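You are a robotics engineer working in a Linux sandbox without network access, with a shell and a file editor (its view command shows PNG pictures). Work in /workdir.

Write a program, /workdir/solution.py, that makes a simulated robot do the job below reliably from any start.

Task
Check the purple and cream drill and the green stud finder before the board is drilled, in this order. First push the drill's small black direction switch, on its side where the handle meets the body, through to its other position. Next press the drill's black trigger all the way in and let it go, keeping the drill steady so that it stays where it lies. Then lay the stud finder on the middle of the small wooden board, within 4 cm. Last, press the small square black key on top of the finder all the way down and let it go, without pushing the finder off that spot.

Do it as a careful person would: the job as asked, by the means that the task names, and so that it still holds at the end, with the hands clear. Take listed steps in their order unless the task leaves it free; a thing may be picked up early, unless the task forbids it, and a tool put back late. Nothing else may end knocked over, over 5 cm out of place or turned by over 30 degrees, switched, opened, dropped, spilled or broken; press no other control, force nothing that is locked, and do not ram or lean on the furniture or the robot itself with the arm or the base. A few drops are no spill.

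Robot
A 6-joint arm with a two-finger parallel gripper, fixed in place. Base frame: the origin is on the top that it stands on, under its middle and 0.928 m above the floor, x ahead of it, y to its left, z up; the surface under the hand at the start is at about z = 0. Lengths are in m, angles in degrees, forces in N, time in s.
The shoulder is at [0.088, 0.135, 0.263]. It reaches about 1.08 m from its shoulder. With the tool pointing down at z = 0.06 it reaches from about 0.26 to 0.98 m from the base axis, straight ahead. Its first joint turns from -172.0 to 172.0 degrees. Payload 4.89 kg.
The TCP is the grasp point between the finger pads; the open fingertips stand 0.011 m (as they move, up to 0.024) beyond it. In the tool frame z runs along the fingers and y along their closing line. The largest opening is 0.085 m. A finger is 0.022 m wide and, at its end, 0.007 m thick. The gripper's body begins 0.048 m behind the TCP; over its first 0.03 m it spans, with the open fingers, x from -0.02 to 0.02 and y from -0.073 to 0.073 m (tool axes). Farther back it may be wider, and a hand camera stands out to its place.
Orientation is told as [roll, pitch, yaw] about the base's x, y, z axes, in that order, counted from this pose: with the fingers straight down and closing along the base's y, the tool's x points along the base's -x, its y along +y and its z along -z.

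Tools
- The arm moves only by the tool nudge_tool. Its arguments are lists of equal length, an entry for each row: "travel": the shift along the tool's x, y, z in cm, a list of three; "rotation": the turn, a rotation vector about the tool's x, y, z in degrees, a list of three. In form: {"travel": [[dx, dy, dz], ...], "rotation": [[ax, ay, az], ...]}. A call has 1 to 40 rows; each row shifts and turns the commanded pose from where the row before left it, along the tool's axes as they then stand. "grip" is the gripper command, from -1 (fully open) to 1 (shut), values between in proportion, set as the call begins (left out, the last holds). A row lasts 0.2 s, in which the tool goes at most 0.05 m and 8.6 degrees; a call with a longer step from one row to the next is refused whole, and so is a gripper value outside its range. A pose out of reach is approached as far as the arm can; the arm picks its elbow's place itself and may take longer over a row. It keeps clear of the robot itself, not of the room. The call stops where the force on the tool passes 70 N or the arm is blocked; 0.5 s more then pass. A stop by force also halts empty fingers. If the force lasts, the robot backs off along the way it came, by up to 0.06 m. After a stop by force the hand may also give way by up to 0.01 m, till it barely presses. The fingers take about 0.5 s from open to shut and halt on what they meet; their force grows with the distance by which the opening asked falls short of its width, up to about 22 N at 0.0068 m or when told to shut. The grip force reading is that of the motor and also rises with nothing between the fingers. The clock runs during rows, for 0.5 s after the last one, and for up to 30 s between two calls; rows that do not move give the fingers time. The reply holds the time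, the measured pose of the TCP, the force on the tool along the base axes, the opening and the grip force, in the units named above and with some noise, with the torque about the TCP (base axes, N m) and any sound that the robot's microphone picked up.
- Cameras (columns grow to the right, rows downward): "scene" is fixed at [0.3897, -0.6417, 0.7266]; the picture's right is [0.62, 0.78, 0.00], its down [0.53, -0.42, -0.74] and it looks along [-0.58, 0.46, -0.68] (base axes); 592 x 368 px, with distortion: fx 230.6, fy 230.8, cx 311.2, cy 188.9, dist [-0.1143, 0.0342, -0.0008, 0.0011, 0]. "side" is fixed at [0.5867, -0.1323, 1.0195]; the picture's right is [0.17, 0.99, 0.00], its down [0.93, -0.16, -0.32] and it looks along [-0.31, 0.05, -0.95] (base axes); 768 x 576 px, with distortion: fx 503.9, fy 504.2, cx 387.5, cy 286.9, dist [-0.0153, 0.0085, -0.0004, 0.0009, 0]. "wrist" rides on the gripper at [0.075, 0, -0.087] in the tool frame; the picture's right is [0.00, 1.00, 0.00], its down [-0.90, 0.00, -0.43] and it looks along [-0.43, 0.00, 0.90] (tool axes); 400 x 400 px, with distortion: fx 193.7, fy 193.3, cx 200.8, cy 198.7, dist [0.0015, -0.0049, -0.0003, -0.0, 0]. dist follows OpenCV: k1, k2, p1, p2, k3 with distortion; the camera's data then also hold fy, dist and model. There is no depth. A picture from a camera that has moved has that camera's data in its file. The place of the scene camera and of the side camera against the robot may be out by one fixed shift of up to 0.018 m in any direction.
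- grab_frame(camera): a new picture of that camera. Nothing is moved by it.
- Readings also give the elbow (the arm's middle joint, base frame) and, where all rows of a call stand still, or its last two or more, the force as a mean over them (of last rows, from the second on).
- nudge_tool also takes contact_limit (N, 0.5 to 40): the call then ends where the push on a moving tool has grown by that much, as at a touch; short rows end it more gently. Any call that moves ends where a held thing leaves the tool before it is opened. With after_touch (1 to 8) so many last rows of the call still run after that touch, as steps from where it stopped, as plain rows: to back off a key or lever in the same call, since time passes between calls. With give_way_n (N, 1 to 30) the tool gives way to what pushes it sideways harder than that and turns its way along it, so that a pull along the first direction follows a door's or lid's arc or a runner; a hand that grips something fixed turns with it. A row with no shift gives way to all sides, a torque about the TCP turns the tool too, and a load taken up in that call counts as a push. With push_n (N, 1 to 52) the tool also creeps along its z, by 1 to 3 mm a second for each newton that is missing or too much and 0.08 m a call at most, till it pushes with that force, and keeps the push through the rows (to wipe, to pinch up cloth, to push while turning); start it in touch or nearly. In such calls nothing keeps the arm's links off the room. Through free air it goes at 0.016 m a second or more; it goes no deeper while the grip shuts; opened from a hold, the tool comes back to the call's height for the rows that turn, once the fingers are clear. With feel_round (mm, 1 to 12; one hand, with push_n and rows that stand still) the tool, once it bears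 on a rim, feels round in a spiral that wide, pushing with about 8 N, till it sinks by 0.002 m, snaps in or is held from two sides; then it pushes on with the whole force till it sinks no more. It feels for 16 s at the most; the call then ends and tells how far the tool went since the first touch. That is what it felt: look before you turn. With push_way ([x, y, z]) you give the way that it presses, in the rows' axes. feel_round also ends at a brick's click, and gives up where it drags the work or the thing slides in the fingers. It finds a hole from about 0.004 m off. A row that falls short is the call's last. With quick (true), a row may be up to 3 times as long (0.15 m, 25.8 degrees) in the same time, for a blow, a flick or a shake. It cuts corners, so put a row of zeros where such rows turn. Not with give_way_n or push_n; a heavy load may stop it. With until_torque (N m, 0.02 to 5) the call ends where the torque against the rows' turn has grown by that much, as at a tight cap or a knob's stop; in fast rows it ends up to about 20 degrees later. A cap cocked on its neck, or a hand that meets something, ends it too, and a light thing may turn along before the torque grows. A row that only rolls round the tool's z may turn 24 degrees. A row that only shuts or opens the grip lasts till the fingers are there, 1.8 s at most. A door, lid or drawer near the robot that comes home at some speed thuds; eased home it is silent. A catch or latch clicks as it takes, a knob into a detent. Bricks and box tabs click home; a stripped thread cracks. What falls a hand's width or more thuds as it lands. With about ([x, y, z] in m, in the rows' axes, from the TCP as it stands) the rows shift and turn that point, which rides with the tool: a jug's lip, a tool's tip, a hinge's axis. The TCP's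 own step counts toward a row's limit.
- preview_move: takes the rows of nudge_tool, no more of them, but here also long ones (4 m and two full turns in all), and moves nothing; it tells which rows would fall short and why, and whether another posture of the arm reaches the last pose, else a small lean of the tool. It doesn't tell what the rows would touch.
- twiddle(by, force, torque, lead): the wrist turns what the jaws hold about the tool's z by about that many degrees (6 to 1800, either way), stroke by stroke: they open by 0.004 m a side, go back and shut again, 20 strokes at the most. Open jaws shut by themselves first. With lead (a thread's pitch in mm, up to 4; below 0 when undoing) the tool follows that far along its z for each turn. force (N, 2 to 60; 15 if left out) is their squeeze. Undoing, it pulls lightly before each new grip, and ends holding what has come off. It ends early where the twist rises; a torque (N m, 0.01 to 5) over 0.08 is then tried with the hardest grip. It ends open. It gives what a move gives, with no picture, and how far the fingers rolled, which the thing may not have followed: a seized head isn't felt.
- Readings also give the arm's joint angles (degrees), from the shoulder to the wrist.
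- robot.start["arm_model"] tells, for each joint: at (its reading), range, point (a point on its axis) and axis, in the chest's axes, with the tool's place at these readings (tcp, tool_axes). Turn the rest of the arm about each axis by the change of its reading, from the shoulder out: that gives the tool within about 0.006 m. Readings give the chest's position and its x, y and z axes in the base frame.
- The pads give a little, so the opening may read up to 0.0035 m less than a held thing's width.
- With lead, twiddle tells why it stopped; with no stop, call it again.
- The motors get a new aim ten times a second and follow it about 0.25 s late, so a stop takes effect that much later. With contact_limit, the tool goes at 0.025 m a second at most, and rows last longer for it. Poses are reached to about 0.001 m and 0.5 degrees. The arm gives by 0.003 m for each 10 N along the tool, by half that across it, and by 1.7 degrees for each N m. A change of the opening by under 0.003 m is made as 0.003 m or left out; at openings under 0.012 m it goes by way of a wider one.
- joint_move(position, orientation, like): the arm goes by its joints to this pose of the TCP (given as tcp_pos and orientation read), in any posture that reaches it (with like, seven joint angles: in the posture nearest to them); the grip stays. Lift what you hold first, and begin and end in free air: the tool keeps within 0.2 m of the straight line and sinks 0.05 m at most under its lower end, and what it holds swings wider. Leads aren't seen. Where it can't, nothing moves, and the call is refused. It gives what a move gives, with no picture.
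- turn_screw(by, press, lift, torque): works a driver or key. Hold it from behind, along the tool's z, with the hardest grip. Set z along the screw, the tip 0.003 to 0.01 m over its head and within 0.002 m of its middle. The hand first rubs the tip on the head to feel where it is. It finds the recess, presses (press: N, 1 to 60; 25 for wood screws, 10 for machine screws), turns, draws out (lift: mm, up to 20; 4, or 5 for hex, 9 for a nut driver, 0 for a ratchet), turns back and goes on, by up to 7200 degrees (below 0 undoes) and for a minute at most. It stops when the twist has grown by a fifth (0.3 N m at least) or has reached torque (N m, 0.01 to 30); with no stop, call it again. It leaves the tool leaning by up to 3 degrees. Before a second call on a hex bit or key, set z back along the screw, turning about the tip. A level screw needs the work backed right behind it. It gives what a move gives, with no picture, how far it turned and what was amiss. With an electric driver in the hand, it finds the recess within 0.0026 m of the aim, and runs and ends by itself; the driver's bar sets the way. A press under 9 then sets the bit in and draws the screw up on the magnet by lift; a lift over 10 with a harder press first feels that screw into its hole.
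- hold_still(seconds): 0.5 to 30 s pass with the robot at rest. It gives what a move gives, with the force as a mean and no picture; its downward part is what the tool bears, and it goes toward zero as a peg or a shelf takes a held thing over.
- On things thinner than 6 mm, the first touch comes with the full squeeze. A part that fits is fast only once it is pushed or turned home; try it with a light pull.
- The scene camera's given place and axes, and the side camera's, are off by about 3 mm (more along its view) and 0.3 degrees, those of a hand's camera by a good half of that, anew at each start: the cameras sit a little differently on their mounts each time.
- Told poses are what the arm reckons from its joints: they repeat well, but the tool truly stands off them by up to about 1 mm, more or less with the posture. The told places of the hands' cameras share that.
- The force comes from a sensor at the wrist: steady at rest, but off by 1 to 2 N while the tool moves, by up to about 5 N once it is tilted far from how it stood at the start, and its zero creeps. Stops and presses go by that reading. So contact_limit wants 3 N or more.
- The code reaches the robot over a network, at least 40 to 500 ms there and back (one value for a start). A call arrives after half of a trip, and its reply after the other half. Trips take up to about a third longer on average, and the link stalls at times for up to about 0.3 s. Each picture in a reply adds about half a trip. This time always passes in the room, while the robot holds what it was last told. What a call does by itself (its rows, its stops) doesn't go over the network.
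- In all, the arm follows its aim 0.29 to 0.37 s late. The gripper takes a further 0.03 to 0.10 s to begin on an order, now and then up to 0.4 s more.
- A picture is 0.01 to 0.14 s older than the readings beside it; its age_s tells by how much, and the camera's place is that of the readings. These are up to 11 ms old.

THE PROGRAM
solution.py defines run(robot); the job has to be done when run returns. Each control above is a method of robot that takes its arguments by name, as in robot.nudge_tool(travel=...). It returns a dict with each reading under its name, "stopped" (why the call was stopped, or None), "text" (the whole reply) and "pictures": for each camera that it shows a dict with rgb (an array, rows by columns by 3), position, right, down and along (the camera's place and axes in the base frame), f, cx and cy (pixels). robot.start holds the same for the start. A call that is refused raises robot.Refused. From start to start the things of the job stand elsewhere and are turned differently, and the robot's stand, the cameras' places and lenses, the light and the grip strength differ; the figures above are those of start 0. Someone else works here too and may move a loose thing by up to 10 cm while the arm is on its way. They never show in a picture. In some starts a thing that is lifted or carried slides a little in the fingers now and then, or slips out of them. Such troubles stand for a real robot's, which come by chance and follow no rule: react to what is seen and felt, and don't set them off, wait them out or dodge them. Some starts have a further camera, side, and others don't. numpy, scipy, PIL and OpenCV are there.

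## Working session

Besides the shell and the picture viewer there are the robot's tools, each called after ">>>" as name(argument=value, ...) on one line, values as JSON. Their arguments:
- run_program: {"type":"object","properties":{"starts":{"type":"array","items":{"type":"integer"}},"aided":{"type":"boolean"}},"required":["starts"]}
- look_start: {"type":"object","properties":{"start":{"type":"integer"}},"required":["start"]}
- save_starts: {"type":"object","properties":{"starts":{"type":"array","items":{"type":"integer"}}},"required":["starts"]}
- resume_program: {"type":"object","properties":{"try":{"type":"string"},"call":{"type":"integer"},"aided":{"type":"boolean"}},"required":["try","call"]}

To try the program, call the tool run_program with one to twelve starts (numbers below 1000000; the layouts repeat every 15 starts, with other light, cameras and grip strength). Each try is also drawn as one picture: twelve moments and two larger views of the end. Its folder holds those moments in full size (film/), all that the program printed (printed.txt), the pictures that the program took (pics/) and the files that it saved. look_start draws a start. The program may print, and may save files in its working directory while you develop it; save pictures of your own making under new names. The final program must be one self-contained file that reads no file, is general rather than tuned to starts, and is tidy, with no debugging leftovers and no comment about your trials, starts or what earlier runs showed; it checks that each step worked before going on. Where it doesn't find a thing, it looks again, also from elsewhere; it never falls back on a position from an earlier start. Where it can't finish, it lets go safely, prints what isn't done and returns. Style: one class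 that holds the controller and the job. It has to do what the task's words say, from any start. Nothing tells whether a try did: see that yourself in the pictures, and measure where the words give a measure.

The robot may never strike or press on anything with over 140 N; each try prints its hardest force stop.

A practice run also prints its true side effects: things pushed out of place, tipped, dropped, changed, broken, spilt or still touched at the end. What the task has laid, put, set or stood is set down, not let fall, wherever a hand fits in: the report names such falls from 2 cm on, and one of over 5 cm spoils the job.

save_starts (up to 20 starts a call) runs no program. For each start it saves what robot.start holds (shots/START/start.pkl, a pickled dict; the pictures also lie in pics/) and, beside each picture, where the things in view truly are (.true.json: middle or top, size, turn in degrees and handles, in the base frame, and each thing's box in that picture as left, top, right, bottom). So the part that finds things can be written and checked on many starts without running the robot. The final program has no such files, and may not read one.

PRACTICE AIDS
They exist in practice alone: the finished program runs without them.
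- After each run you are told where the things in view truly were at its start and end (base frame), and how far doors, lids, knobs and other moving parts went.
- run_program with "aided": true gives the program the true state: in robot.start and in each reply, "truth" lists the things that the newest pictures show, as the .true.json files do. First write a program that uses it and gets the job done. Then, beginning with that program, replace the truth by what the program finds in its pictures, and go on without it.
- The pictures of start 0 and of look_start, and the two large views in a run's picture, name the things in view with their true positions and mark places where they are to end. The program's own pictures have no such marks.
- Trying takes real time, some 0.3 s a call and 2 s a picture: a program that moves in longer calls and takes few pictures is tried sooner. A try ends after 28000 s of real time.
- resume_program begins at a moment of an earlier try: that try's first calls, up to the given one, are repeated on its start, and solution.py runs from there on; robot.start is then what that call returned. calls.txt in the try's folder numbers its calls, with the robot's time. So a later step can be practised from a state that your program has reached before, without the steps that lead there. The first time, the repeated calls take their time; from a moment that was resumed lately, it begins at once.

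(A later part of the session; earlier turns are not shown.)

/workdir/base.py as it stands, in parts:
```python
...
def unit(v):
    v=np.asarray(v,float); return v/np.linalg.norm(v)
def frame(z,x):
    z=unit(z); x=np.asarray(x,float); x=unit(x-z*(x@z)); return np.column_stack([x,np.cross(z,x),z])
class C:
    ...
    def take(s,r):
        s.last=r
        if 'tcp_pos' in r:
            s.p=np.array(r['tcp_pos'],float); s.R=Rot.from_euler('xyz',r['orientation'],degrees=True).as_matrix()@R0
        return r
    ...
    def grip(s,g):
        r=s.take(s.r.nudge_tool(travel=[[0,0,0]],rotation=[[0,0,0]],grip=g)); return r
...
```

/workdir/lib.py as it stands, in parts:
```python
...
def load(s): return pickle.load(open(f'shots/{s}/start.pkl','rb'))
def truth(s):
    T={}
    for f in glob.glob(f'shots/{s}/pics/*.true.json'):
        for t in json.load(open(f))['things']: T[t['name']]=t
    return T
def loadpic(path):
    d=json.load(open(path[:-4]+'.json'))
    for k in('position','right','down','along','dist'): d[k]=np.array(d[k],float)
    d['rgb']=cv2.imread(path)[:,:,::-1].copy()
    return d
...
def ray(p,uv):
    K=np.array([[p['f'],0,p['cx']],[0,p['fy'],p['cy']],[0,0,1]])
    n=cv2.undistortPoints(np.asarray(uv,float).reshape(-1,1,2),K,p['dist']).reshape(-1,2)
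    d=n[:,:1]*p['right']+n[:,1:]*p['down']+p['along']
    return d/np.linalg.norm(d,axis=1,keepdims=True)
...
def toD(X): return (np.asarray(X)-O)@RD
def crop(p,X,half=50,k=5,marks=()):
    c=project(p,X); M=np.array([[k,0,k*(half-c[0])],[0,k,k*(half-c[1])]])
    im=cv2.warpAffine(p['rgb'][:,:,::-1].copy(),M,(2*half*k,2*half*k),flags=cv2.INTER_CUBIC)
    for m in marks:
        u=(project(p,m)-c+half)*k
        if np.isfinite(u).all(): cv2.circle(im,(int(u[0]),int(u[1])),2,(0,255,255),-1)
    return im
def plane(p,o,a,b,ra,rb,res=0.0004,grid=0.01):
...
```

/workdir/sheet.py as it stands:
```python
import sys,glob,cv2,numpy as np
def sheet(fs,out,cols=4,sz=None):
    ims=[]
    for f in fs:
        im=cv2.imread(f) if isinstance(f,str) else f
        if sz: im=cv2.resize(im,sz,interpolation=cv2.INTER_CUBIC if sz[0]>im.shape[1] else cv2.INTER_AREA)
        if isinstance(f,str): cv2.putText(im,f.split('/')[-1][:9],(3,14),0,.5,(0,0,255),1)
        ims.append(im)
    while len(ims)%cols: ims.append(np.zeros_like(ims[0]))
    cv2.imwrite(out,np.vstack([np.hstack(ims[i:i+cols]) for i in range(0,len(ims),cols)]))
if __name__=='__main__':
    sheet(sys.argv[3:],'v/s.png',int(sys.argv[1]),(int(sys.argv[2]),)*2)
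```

View /workdir/v/s.png

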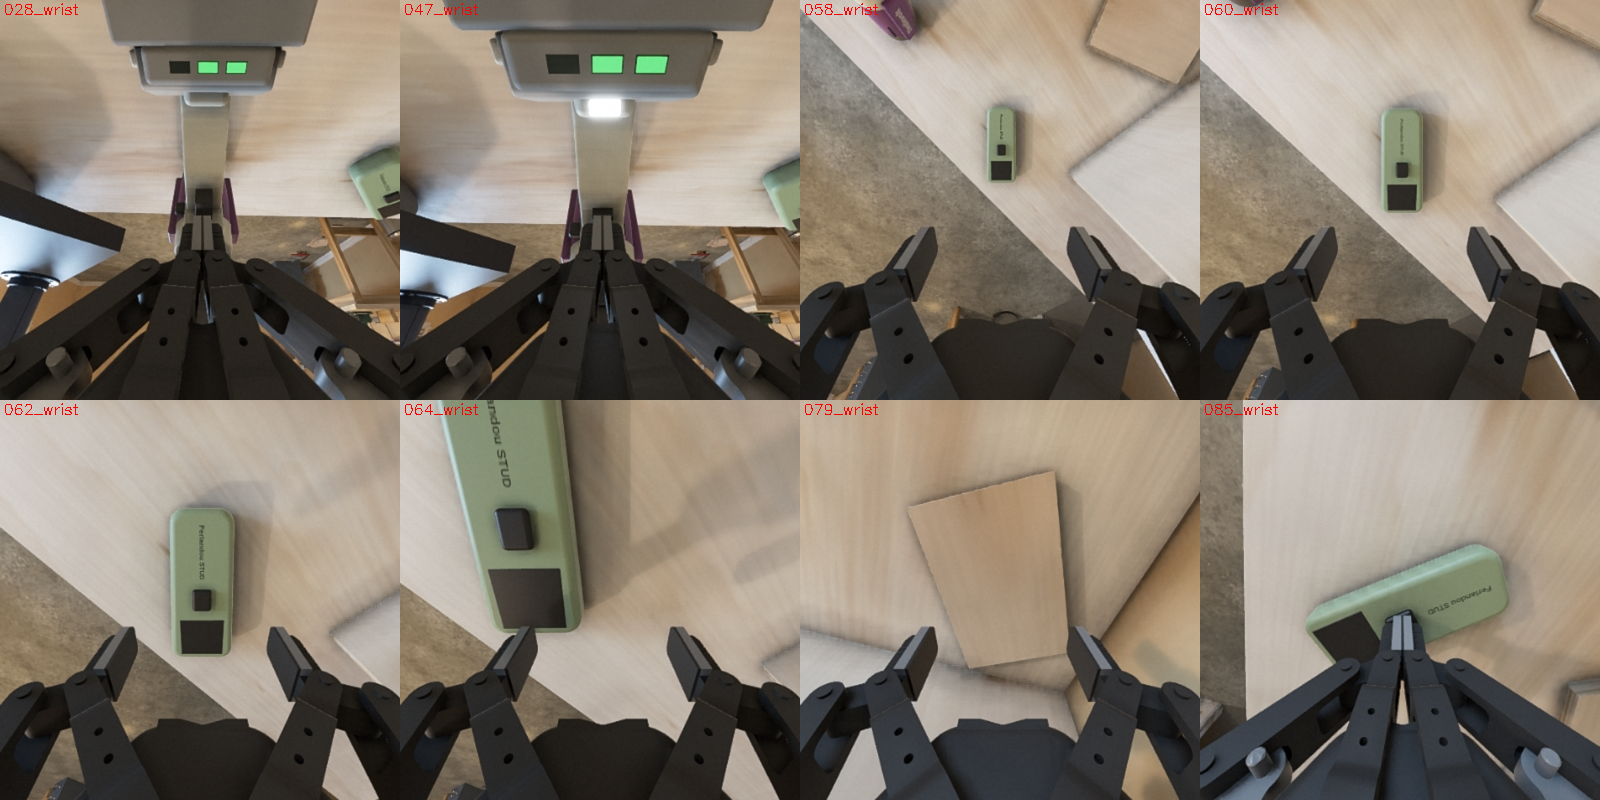

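```bash
cd /workdir; cat > e4.py <<'E'
import json
def run(robot):
    c=C(robot); log=[]
    O=np.array([0.284,-0.231,0]); a=np.radians(137); ex=np.array([np.cos(a),np.sin(a),0]); ez=np.array([0,0,1.]); ey=np.cross(ez,ex)
    RD=np.column_stack([ex,ey,ez])
    D=lambda x,y,z:O+x*ex+y*ey+z*ez
    V=lambda x,y,z:x*ex+y*ey+z*ez
    Z=[[0,0,0]]
    def go(*a,**k): return c.go(*a,v=False,**k)
    def snap(tag):
        p=c.snap(); log.append(dict(tag=tag,pos=list(map(float,p['position'])),opening=c.last['opening'],tcp=list(map(float,c.p)),R=c.R.tolist(),truth=dict(c.truth)))
    def shift(v,n=1,**k):
        r=c.take(robot.nudge_tool(travel=[list(c.R.T@v*100/n)]*n+Z*2,rotation=Z*(n+2),**k)); return r
    def heard(): return [ (k,v) for k,v in c.last.items() if 'hear' in k or 'sound' in k]
    for az in (-60,-38,-15):
        u=np.array([np.cos(np.radians(az)),np.sin(np.radians(az)),0])
        go(0.38*u+[0,0,0.42],frame(0.2*u-ez,-u)); snap('look')
    th=np.radians(28); R=frame(V(0,np.sin(th),-np.cos(th)),V(0,-1,0))
    go(D(0,-0.1,0.36),frame([0,0,-1],V(0,-1,0))); snap('top')
    tcp=D(0.004,0.0035,0.084)+0.011*R[:,0]-0.0162*R[:,2]
    for b in (0.2,0.12,0.06,0.03,0.0):
        go(tcp-b*R[:,2],R,grip=1-2*0.07/0.085); snap('in%.2f'%b)
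    w=c.last['opening']; x=((c.p-O)@ex)+w/2; print('pad',x,w,c.last['force'])
    shift(ex*(0.031-x),3); x=0.031
    while x>0.019:
        x-=0.0015; r=shift(V(-0.0015,0,-0.0003)); print('  %.4f'%((c.p-O)@ex+w/2),np.round(np.array(r['force'])@RD,1),heard(),end='')
        if 'click' in r['text']: break
    print()
    shift(ex*(0.031-x),3); snap('after')
    go(tcp-0.06*R[:,2],R); snap('after6')
    c.grip(1)
    tcp=D(0,-0.030,0.113)-0.024*R[:,2]
    go(tcp-0.02*R[:,2],R); snap('trig'); go(tcp,R)
    ax=V(0,0.16,-0.987); r=shift(ax*0.002); f0=np.array(r['force'])
    for i in range(12):
        r=shift(ax*0.002); f=np.array(r['force'])-f0; print('  %.4f'%c.p[2],np.round(f@RD,1),heard(),end='')
        if -f@ax>8: break
    print(); snap('pressed'); shift(-ax*0.025,4); snap('released')
    go(tcp-0.22*R[:,2],R)
    f=c.truth['stud finder']; b=c.truth['stain sample board']
    B=np.array(b['centre']); u=unit([B[0],B[1],0]); go(B-0.14*u+[0,0,0.35],frame(-ez,-u),grip=-1); snap('board')
    F=np.array(f['centre']); u=unit([F[0],F[1],0]); go(F-0.08*u+[0,0,0.33],frame(-ez,-u)); snap('finder')
    f=c.truth['stud finder'];y=np.radians(f['yaw']); u=np.array([np.cos(y),np.sin(y),0]); F=np.array(f['centre'])
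    if u@F>0:u=-u
    Rf=frame([0,0,-1],u)
    go([F[0],F[1],0.33],Rf)
    for z in (0.2,0.11,0.06):
        go([F[0],F[1],z],Rf); snap('f%.2f'%z)
    json.dump(log,open('log.json','w'))
E
cat base.py e4.py > solution.py
```

```text
(no output)
```

>>> run_program(starts=[0,1,2,4,5,6], aided=true)

```text
start 0: the program ran to its end; ended at 55 s after 55 calls; force stops 0; side effects: none; picture: runs/005_start0/film.png
truly, at the start (base frame, m): cordless drill direction switch middle [0.281, -0.229, 0.087], slid to 0.004 (shut -0.004, open 0.004); cordless drill trigger middle [0.301, -0.213, 0.1], slid to -0.0 (shut 0.0, open 0.008); stud finder middle [0.593, -0.228, 0.014], turned 40.0 degrees; stain sample board middle [0.489, -0.091, 0.009], turned 109.0 degrees; stud finder key middle [0.595, -0.226, 0.029], slid to -0.0 (shut 0.0, open 0.003); phone middle [0.315, 0.087, 0.006], turned -65.0 degrees; cordless drill battery middle [0.384, -0.126, 0.055], turned 137.0 degrees; cordless drill chuck middle [0.276, -0.24, 0.173], turned to -0.0 degrees (shut 0.0, open 360.0); cordless drill middle [0.308, -0.206, 0.067], turned 137.0 degrees
truly, at the end (base frame, m): cordless drill direction switch middle [0.287, -0.234, 0.087], slid to -0.004 (shut -0.004, open 0.004); cordless drill trigger middle [0.301, -0.214, 0.1], slid to -0.0 (shut 0.0, open 0.008); stud finder middle [0.593, -0.228, 0.014], turned 40.0 degrees; stain sample board middle [0.489, -0.091, 0.009], turned 109.0 degrees; stud finder key middle [0.595, -0.226, 0.029], slid to -0.0 (shut 0.0, open 0.003); cordless drill battery middle [0.384, -0.126, 0.055], turned 137.0 degrees; cordless drill middle [0.308, -0.206, 0.067], turned 137.0 degrees; cordless drill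 chuck middle [0.276, -0.24, 0.173], turned to -12592.7 degrees (shut 0.0, open 360.0); phone middle [0.315, 0.087, 0.006], turned -65.0 degrees
truly, parts that move: cordless drill direction switch slides from -4 (shut) to 4 (open) mm: 4 at the start, -4 to 4 on the way, -4 at the end; cordless drill trigger slides from 0 (shut) to 8 (open) mm: -0 at the start, -0 to 8 on the way, -0 at the end; stud finder key slides from 0 (shut) to 3 (open) mm: -0 at the start, -0 to -0 on the way, -0 at the end; cordless drill chuck turns from 0 (shut) to 360 (open) degrees: -0 at the start, -12592.7 to -0 on the way, -12592.7 at the end
pad 0.039391456799084956 0.0701 [0.9, -0.3, -0.1]
  0.0295 [0.2 0.5 0.7] []  0.0279 [1.  0.7 0. ] []  0.0266 [2.  1.4 0.2] []  0.0250 [0.8 1.6 0.3] []  0.0232 [-0.4  0.9 -0.5] [('heard', 'click')]
  0.1307 [-0.  -0.7  0.5] []  0.1288 [0.  0.3 2.1] []  0.1268 [ 0.2 -2.1  2.2] []  0.1259 [ 0.5 -2.9  3.9] []  0.1235 [-0.  -2.3  4.6] [('heard', 'click')]  0.1224 [ 0.4 -2.3  5.7] []  0.1219 [ 2.9 -2.6 11.8] []

start 1: the program ran to its end; ended at 76 s after 55 calls; force stops 0; side effects: none; picture: runs/005_start1/film.png
truly, at the start (base frame, m): cordless drill direction switch middle [0.281, -0.229, 0.087], slid to 0.004 (shut -0.004, open 0.004); cordless drill trigger middle [0.301, -0.213, 0.1], slid to -0.0 (shut 0.0, open 0.008); stud finder middle [0.53, -0.405, 0.014], turned 63.0 degrees; stain sample board middle [0.685, -0.257, 0.009], turned 61.0 degrees; stud finder key middle [0.531, -0.402, 0.029], slid to -0.0 (shut 0.0, open 0.003); cordless drill chuck middle [0.276, -0.24, 0.173], turned to -0.0 degrees (shut 0.0, open 360.0); cordless drill middle [0.308, -0.206, 0.067], turned 137.0 degrees
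truly, at the end (base frame, m): cordless drill direction switch middle [0.287, -0.234, 0.087], slid to -0.004 (shut -0.004, open 0.004); cordless drill trigger middle [0.301, -0.213, 0.1], slid to -0.0 (shut 0.0, open 0.008); stud finder middle [0.53, -0.405, 0.014], turned 63.0 degrees; stain sample board middle [0.685, -0.257, 0.009], turned 61.0 degrees; stud finder key middle [0.531, -0.402, 0.029], slid to -0.0 (shut 0.0, open 0.003); cordless drill middle [0.308, -0.206, 0.067], turned 137.0 degrees; cordless drill battery middle [0.384, -0.126, 0.055], turned 137.0 degrees; cordless drill chuck middle [0.276, -0.24, 0.173], turned to -17939.9 degrees (shut 0.0, open 360.0)
truly, parts that move: cordless drill direction switch slides from -4 (shut) to 4 (open) mm: 4 at the start, -4 to 4 on the way, -4 at the end; cordless drill trigger slides from 0 (shut) to 8 (open) mm: -0 at the start, -0 to 8 on the way, -0 at the end; stud finder key slides from 0 (shut) to 3 (open) mm: -0 at the start, -0 to -0 on the way, -0 at the end; cordless drill chuck turns from 0 (shut) to 360 (open) degrees: -0 at the start, -17939.9 to -0 on the way, -17939.9 at the end
pad 0.039261843594150934 0.0699 [0.1, 1.2, 0.3]
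  0.0291 [ 0.4 -0.7 -0.3] []  0.0276 [ 2.3 -1.4 -0.1] []  0.0265 [ 2.7 -1.2  0.1] []  0.0243 [ 1.8 -1.1 -0.1] []  0.0233 [ 1.  -0.7  0.1] [('heard', 'click')]
  0.1300 [ 0.5 -0.4  0.8] []  0.1282 [-0.2  0.2  2.4] []  0.1264 [-0.7  0.2  3.4] []  0.1247 [-1.7 -0.9  4.6] [('heard', 'click')]  0.1234 [-1.  -1.2  5.4] []  0.1222 [-1.6 -1.9  6.2] []  0.1219 [ 0.  -1.8 11.9] []

start 2: the program ran to its end; ended at 57 s after 55 calls; force stops 0; side effects: none; picture: runs/005_start2/film.png
truly, at the start (base frame, m): cordless drill trigger middle [0.301, -0.213, 0.1], slid to -0.0 (shut 0.0, open 0.008); stud finder middle [0.46, -0.515, 0.014], turned -30.0 degrees; stain sample board middle [0.621, -0.309, 0.009], turned 161.0 degrees; stud finder key middle [0.462, -0.516, 0.029], slid to -0.0 (shut 0.0, open 0.003); cordless drill chuck middle [0.276, -0.24, 0.173], turned to -0.0 degrees (shut 0.0, open 360.0); cordless drill battery middle [0.384, -0.126, 0.055], turned 137.0 degrees; cordless drill middle [0.308, -0.205, 0.067], turned 137.0 degrees
truly, at the end (base frame, m): cordless drill trigger middle [0.301, -0.213, 0.1], slid to -0.0 (shut 0.0, open 0.008); stud finder middle [0.46, -0.515, 0.014], turned -30.0 degrees; stain sample board middle [0.621, -0.309, 0.009], turned 161.0 degrees; stud finder key middle [0.462, -0.516, 0.029], slid to -0.0 (shut 0.0, open 0.003); cordless drill middle [0.308, -0.205, 0.067], turned 137.0 degrees; cordless drill chuck middle [0.276, -0.24, 0.173], turned to -13561.4 degrees (shut 0.0, open 360.0); cordless drill battery middle [0.384, -0.126, 0.055], turned 137.0 degrees
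truly, parts that move: cordless drill trigger slides from 0 (shut) to 8 (open) mm: -0 at the start, -0 to 8 on the way, -0 at the end; stud finder key slides from 0 (shut) to 3 (open) mm: -0 at the start, -0 to -0 on the way, -0 at the end; cordless drill chuck turns from 0 (shut) to 360 (open) degrees: -0 at the start, -13561.4 to -0 on the way, -13561.4 at the end; cordless drill direction switch slides from -4 (shut) to 4 (open) mm: 4 at the start, -4 to 4 on the way, -4 at the end; phone side key slides from 0 (shut) to 1 (open) mm: -0 at the start, -0 to -0 on the way, -0 at the end
pad 0.03905230855197653 0.0699 [0.7, -1.2, -0.2]
  0.0294 [-1.3  0.7 -0.6] []  0.0280 [-0.6  0.9 -0.7] []  0.0266 [ 0.2  0.5 -0.3] []  0.0251 [-0.1  0.6  0. ] []  0.0230 [-1.5  0.4  0. ] [('heard', 'click')]
  0.1301 [ 0.3 -0.8  1.3] []  0.1287 [ 1.3 -0.3  1.9] []  0.1265 [ 0.4 -0.2  2.4] []  0.1256 [-0.9 -1.7  3.1] []  0.1238 [-0.6 -2.   4.8] [('heard', 'click')]  0.1223 [-0.6 -1.9  5.5] []  0.1220 [ 0.6 -1.9 11.6] []

start 4: the program ran to its end; ended at 55 s after 55 calls; force stops 0; side effects: none; picture: runs/005_start4/film.png
truly, at the start (base frame, m): cordless drill trigger middle [0.301, -0.213, 0.1], slid to -0.0 (shut 0.0, open 0.008); stud finder middle [0.443, -0.529, 0.014], turned 148.0 degrees; stain sample board middle [0.664, -0.279, 0.009], turned 70.0 degrees; stud finder key middle [0.44, -0.527, 0.029], slid to -0.0 (shut 0.0, open 0.003); cordless drill chuck middle [0.276, -0.24, 0.173], turned to -0.0 degrees (shut 0.0, open 360.0); cordless drill middle [0.308, -0.205, 0.067], turned 137.0 degrees; cordless drill battery middle [0.384, -0.126, 0.055], turned 137.0 degrees
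truly, at the end (base frame, m): cordless drill trigger middle [0.301, -0.213, 0.1], slid to -0.0 (shut 0.0, open 0.008); stud finder middle [0.443, -0.529, 0.014], turned 148.0 degrees; stain sample board middle [0.664, -0.279, 0.009], turned 70.0 degrees; stud finder key middle [0.44, -0.527, 0.029], slid to -0.0 (shut 0.0, open 0.003); cordless drill middle [0.308, -0.206, 0.067], turned 137.0 degrees; cordless drill chuck middle [0.276, -0.24, 0.173], turned to -12811.9 degrees (shut 0.0, open 360.0); cordless drill battery middle [0.384, -0.126, 0.055], turned 137.0 degrees
truly, parts that move: cordless drill trigger slides from 0 (shut) to 8 (open) mm: -0 at the start, -0 to 8 on the way, -0 at the end; stud finder key slides from 0 (shut) to 3 (open) mm: -0 at the start, -0 to -0 on the way, -0 at the end; cordless drill chuck turns from 0 (shut) to 360 (open) degrees: -0 at the start, -12811.9 to -0 on the way, -12811.9 at the end; cordless drill direction switch slides from -4 (shut) to 4 (open) mm: 4 at the start, -4 to 4 on the way, -4 at the end; phone side key slides from 0 (shut) to 1 (open) mm: -0 at the start, -0 to -0 on the way, -0 at the end
pad 0.038829509207951515 0.07 [0.0, -0.8, 0.5]
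  0.0294 [-0.5  0.7  0.5] []  0.0281 [0.7 0.8 0.2] []  0.0267 [1.5 1.4 0.6] []  0.0249 [0.7 1.2 0.5] []  0.0231 [-0.3  0.4  0.2] [('heard', 'click')]
  0.1303 [-0.3  0.   0.8] []  0.1286 [-0.5 -1.5  2. ] []  0.1271 [-0.1 -0.2  3.3] []  0.1251 [-0.3 -1.9  4.1] [('heard', 'click')]  0.1232 [ 0.1 -2.1  5.6] []  0.1220 [ 0.6 -2.6  6.6] []  0.1218 [ 2.5 -2.8 13.2] []

start 5: the program ran to its end; ended at 78 s after 55 calls; force stops 0; side effects: none; picture: runs/005_start5/film.png
truly, at the start (base frame, m): cordless drill trigger middle [0.301, -0.213, 0.1], slid to -0.0 (shut 0.0, open 0.008); stud finder middle [0.503, -0.477, 0.014], turned 129.0 degrees; stain sample board middle [0.462, -0.298, 0.009], turned 41.0 degrees; stud finder key middle [0.502, -0.474, 0.029], slid to -0.0 (shut 0.0, open 0.003); cordless drill chuck middle [0.276, -0.24, 0.173], turned to -0.0 degrees (shut 0.0, open 360.0); cordless drill middle [0.308, -0.206, 0.067], turned 137.0 degrees
truly, at the end (base frame, m): cordless drill trigger middle [0.301, -0.214, 0.1], slid to -0.0 (shut 0.0, open 0.008); stud finder middle [0.503, -0.477, 0.014], turned 129.0 degrees; stain sample board middle [0.462, -0.298, 0.009], turned 41.0 degrees; stud finder key middle [0.502, -0.474, 0.029], slid to -0.0 (shut 0.0, open 0.003); cordless drill middle [0.308, -0.206, 0.067], turned 137.0 degrees; cordless drill chuck middle [0.276, -0.24, 0.173], turned to -17200.6 degrees (shut 0.0, open 360.0); cordless drill battery middle [0.384, -0.126, 0.055], turned 137.0 degrees
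truly, parts that move: cordless drill trigger slides from 0 (shut) to 8 (open) mm: -0 at the start, -0 to 8 on the way, -0 at the end; stud finder key slides from 0 (shut) to 3 (open) mm: -0 at the start, -0 to -0 on the way, -0 at the end; cordless drill chuck turns from 0 (shut) to 360 (open) degrees: -0 at the start, -17200.6 to -0 on the way, -17200.6 at the end; cordless drill direction switch slides from -4 (shut) to 4 (open) mm: 4 at the start, -4 to 4 on the way, -4 at the end; phone side key slides from 0 (shut) to 1 (open) mm: -0 at the start, -0 to -0 on the way, -0 at the end
pad 0.038835987042723605 0.0701 [0.8, -0.5, 0.3]
  0.0288 [-0.6 -0.5  0.4] []  0.0281 [0.5 0.2 0. ] []  0.0263 [ 1.  -1.1  0.6] []  0.0250 [ 0.6 -1.5  0.4] []  0.0229 [-1.4 -0.4  0.1] [('heard', 'click')]
  0.1297 [-0.3 -0.7  0.7] []  0.1280 [-0.5 -0.8  1.5] []  0.1267 [-0.7 -3.   2.3] []  0.1248 [-1.  -3.3  4.4] [('heard', 'click')]  0.1232 [-0.5 -3.1  5.4] []  0.1219 [-0.6 -3.   5.7] []  0.1215 [ 0.9 -2.9 11.6] []

start 6: the program ran to its end; ended at 82 s after 55 calls; force stops 0; side effects: none; picture: runs/005_start6/film.png
truly, at the start (base frame, m): cordless drill direction switch middle [0.281, -0.228, 0.087], slid to 0.004 (shut -0.004, open 0.004); cordless drill trigger middle [0.301, -0.213, 0.1], slid to -0.0 (shut 0.0, open 0.008); stud finder middle [0.488, -0.293, 0.014], turned 131.0 degrees; stain sample board middle [0.726, -0.27, 0.009], turned -140.0 degrees; stud finder key middle [0.486, -0.29, 0.029], slid to -0.0 (shut 0.0, open 0.003); cordless drill chuck middle [0.276, -0.24, 0.173], turned to -0.0 degrees (shut 0.0, open 360.0); cordless drill battery middle [0.384, -0.126, 0.055], turned 137.0 degrees; cordless drill middle [0.308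, -0.205, 0.067], turned 137.0 degrees
truly, at the end (base frame, m): cordless drill trigger middle [0.301, -0.214, 0.1], slid to -0.0 (shut 0.0, open 0.008); stud finder middle [0.408, -0.295, 0.014], turned 143.0 degrees; stain sample board middle [0.726, -0.27, 0.009], turned -140.0 degrees; stud finder key middle [0.405, -0.293, 0.029], slid to -0.0 (shut 0.0, open 0.003); cordless drill battery middle [0.384, -0.126, 0.055], turned 137.0 degrees; cordless drill middle [0.308, -0.206, 0.067], turned 137.0 degrees; cordless drill chuck middle [0.276, -0.24, 0.173], turned to -17348.2 degrees (shut 0.0, open 360.0); phone middle [0.359, 0.132, 0.006], turned -65.0 degrees
truly, parts that move: cordless drill direction switch slides from -4 (shut) to 4 (open) mm: 4 at the start, -4 to 4 on the way, -4 at the end; cordless drill trigger slides from 0 (shut) to 8 (open) mm: -0 at the start, -0 to 8 on the way, -0 at the end; stud finder key slides from 0 (shut) to 3 (open) mm: -0 at the start, -0 to -0 on the way, -0 at the end; cordless drill chuck turns from 0 (shut) to 360 (open) degrees: -0 at the start, -17348.2 to -0 on the way, -17348.2 at the end; phone side key slides from 0 (shut) to 1 (open) mm: -0 at the start, -0 to -0 on the way, -0 at the end
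pad 0.0387332384676277 0.0701 [1.4, -1.2, -0.5]
  0.0287 [-1.8  0.5 -0.6] []  0.0279 [-0.4 -0.6 -1. ] []  0.0259 [-0.4 -0.5 -0.5] []  0.0246 [-0.8  0.7  0.3] []  0.0226 [-1.5  0.3 -0.5] [('heard', 'click')]
  0.1303 [ 0.1 -0.1  0. ] []  0.1287 [-0.3 -0.1  1.4] []  0.1271 [-0.1  0.4  3.1] []  0.1247 [ 1.3 -3.6  3.8] [('heard', 'click')]  0.1231 [ 1.8 -3.7  4.7] []  0.1219 [ 1.6 -3.5  6.1] []  0.1214 [ 2.4 -3.9 10.1] []
```

```bash
cd /workdir; cat >> lib.py <<'E'
def dataset(pat='runs/005_*'):
    out=[]
    for d in sorted(glob.glob(pat)):
        log=json.load(open(d+'/log.json')); fs=sorted(glob.glob(d+'/pics/*_wrist.png'))[1:]
        assert len(fs)==len(log),(d,len(fs),len(log))
        for l,f in zip(log,fs):
            p=loadpic(f); p.update(tag=l['tag'],truth=l['truth'],opening=l['opening'],tcp=np.array(l['tcp']),R=np.array(l['R']),run=d,file=f); out.append(p)
    return out
def tri(ps,uvs):
    A=np.zeros((3,3));b=np.zeros(3)
    for p,uv in zip(ps,uvs):
        d=ray(p,uv)[0]; M=np.eye(3)-np.outer(d,d); A+=M; b+=M@p['position']
    return np.linalg.solve(A,b)
E
ls runs/005_start0; python3 -c "
from lib import *
from sheet import sheet
S=dataset()
for run in sorted({p['run'] for p in S}):
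    ps=[p for p in S if p['run']==run and p['tag'] in('in0.20','in0.12','in0.06')]
    U=[]
    for p in ps:
        l=np.log(p['rgb']+8.); m=(l[...,1]-(l[...,0]+l[...,2])/2>0.3)&(p['rgb'][...,1]>110); m[130:]=0; m[:,260:]=0
        n,lab,st,ce=cv2.connectedComponentsWithStats(m.astype(np.uint8)); i=np.argsort(-st[1:,4])[:2]+1; U.append(ce[i][np.argsort(ce[i,0])])
    try: print(run,[np.round(toD(tri(ps,[u[k] for u in U]))*1000,1) for k in (0,1)],st[i,2:4].tolist())
    except Exception as e: print(e)
ims=[]
for run in sorted({p['run'] for p in S}):
    ims+=[crop(p,D(0,-0.015,0.09),h,k) for t,h,k in (('in0.06',54,3),('in0.00',81,2),('after',81,2),('pressed',162,1),('top',54,3)) for p in S if p['run']==run and p['tag']==t]
sheet(ims[:20],'v/s.png',5)
"
```

```text
calls.txt
film
film.png
log.json
pics
printed.txt
solution.py
index 1 is out of bounds for axis 0 with size 1
runs/005_start1 [array([  -3.6, -133.4,  110.7]), array([ -14.5, -132. ,  106.6])] [[25, 16], [13, 15]]
runs/005_start2 [array([   0.5, -129.7,  107.5]), array([ -10.5, -129.8,  108.1])] [[25, 14], [24, 15]]
runs/005_start4 [array([ 1.000e-01, -1.321e+02,  1.090e+02]), array([ -11.1, -131.3,  106.7])] [[25, 15], [21, 16]]
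runs/005_start5 [array([   0.9, -130.6,  106.8]), array([  -9.9, -131.8,  110.6])] [[25, 16], [27, 15]]
runs/005_start6 [array([  -3.5, -132.9,  108.3]), array([ -14.7, -131.4,  103.6])] [[26, 16], [13, 16]]
```

View /workdir/v/s.png

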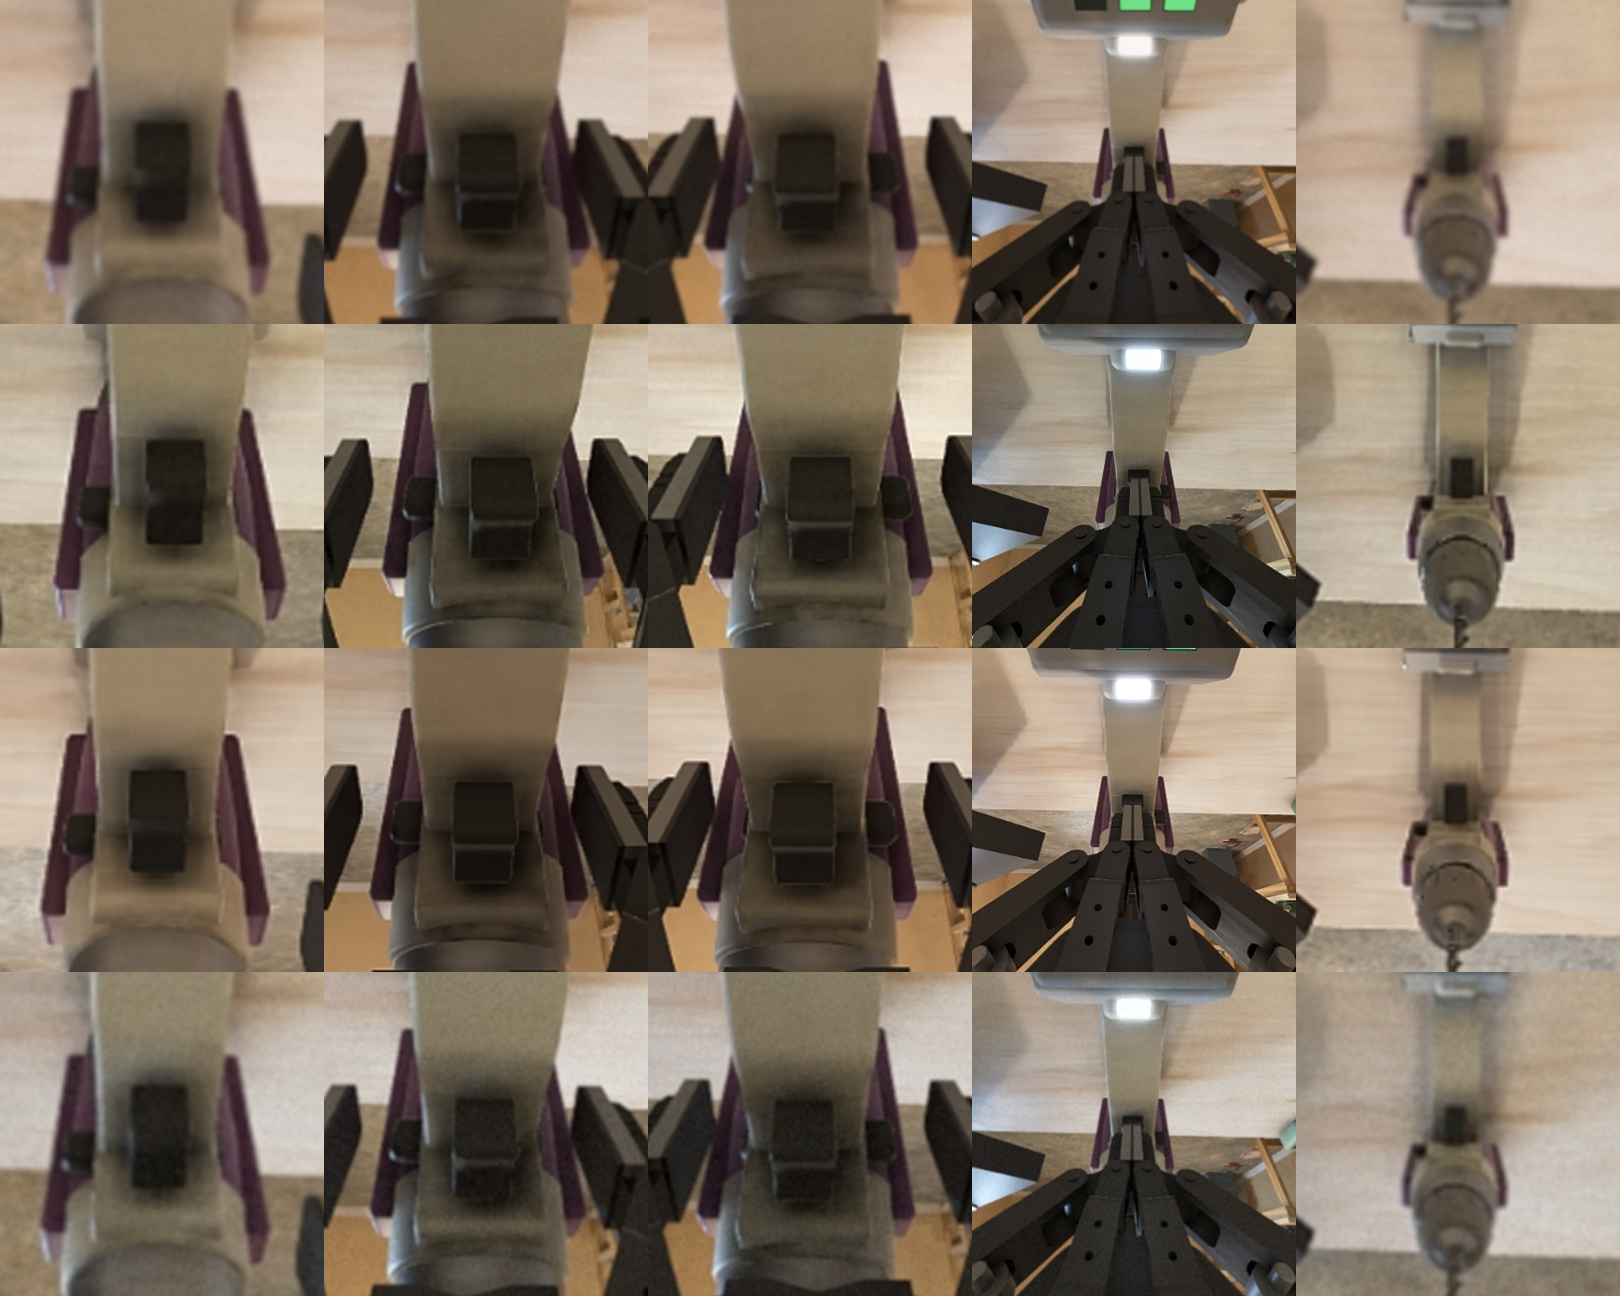

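```bash
cd /workdir; python3 -c "
from lib import *
from sheet import sheet
S=dataset()
d=load(3); p=d['pictures']['wrist']; t=np.array(d['tcp_pos']); T=lambda x,y,z:t+np.array([-x,y,-z])
mk=[T(x,s*y,z) for s in(1,-1) for x in(.011,-.011) for y in(.0426,.0496) for z in (.011,-.0265)]
a=crop(p,T(0,0,-0.02),130,3,mk)[150:670]
p=[p for p in S if p['run'].endswith('2') and p['tag']=='f0.06'][0]; f=p['truth']['stud finder']; y=np.radians(f['yaw']); u=np.array([np.cos(y),np.sin(y),0]); c=np.array(f['centre']); c[2]=0.028
b=plane(p,c,u,np.cross(ez,u),(-.1,.1),(-.05,.05),0.00025)
p=[p for p in S if p['run'].endswith('2') and p['tag']=='f0.20'][0]
e=plane(p,c,u,np.cross(ez,u),(-.1,.1),(-.05,.05),0.00025)
p=[p for p in S if p['run'].endswith('2') and p['tag']=='in0.06'][0]
g=plane(p,D(0,-0.13,0.108),ex,-ey,(-.05,.05),(-.03,.05),0.0002)
out=np.zeros((930,1600,3),np.uint8); out[:520,:780]=a; out[:400,800:]=b; out[410:810,800:]=e; out[525:925,:500]=g
cv2.imwrite('v/s.png',out)
"
```

```text
(no output)
```

View /workdir/v/s.png

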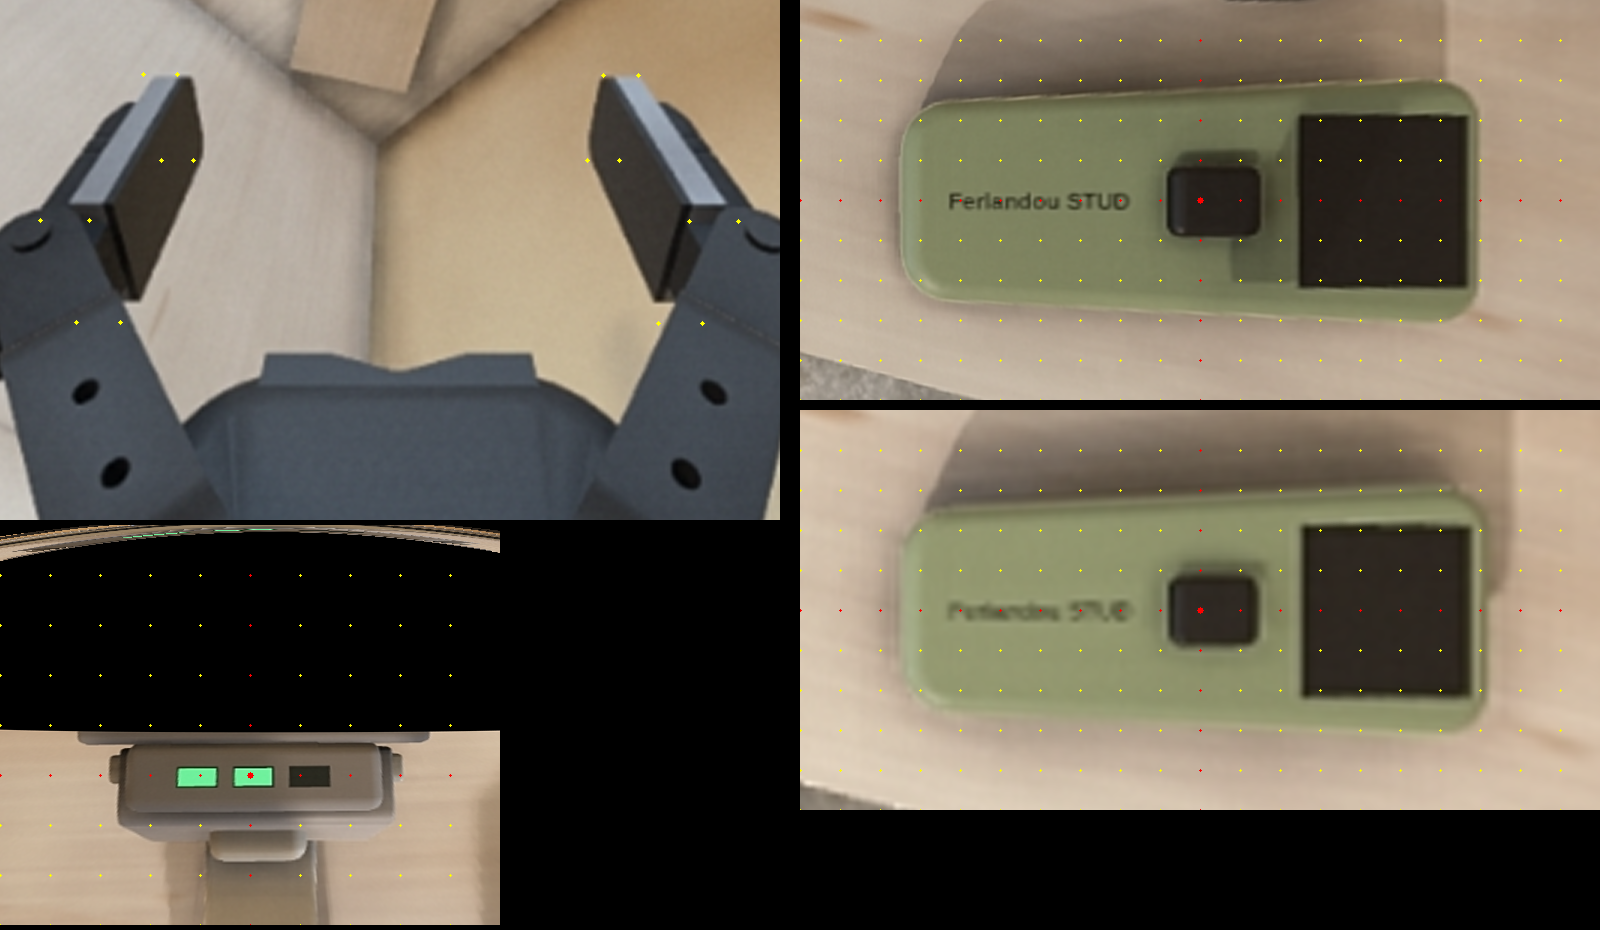

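```bash
cd /workdir; python3 -c "
from lib import *
from sheet import sheet
S=dataset()
ps=[(p,p['truth']['stain sample board']) for p in S if p['tag']=='board']+[(load(s)['pictures']['wrist'],truth(s)['stain sample board']) for s in (7,9,12,14,15,17)]
rows=[[],[],[]]
for p,b in ps:
    y=np.radians(b['yaw']); u=np.array([np.cos(y),np.sin(y),0]); c=np.array(b['centre']); c[2]=0.018
    o=plane(p,c,np.cross(ez,u),-u,(-.1,.1),(-.13,.13),0.0015,grid=0); l=np.log(o+12.)
    W=l[...,2]-l[...,0]; M=(l[...,2]+l[...,0])/2-l[...,1]
    f=lambda a,k:cv2.cvtColor(np.clip(128+(a-np.median(a))*k,0,255).astype(np.uint8),cv2.COLOR_GRAY2BGR)
    rows[0].append(o); rows[1].append(f(l.mean(2),400)); rows[2].append(f(W,800))
cv2.imwrite('v/s.png',np.vstack([np.hstack(r) for r in rows]))
"
```

```text
(no output)
```

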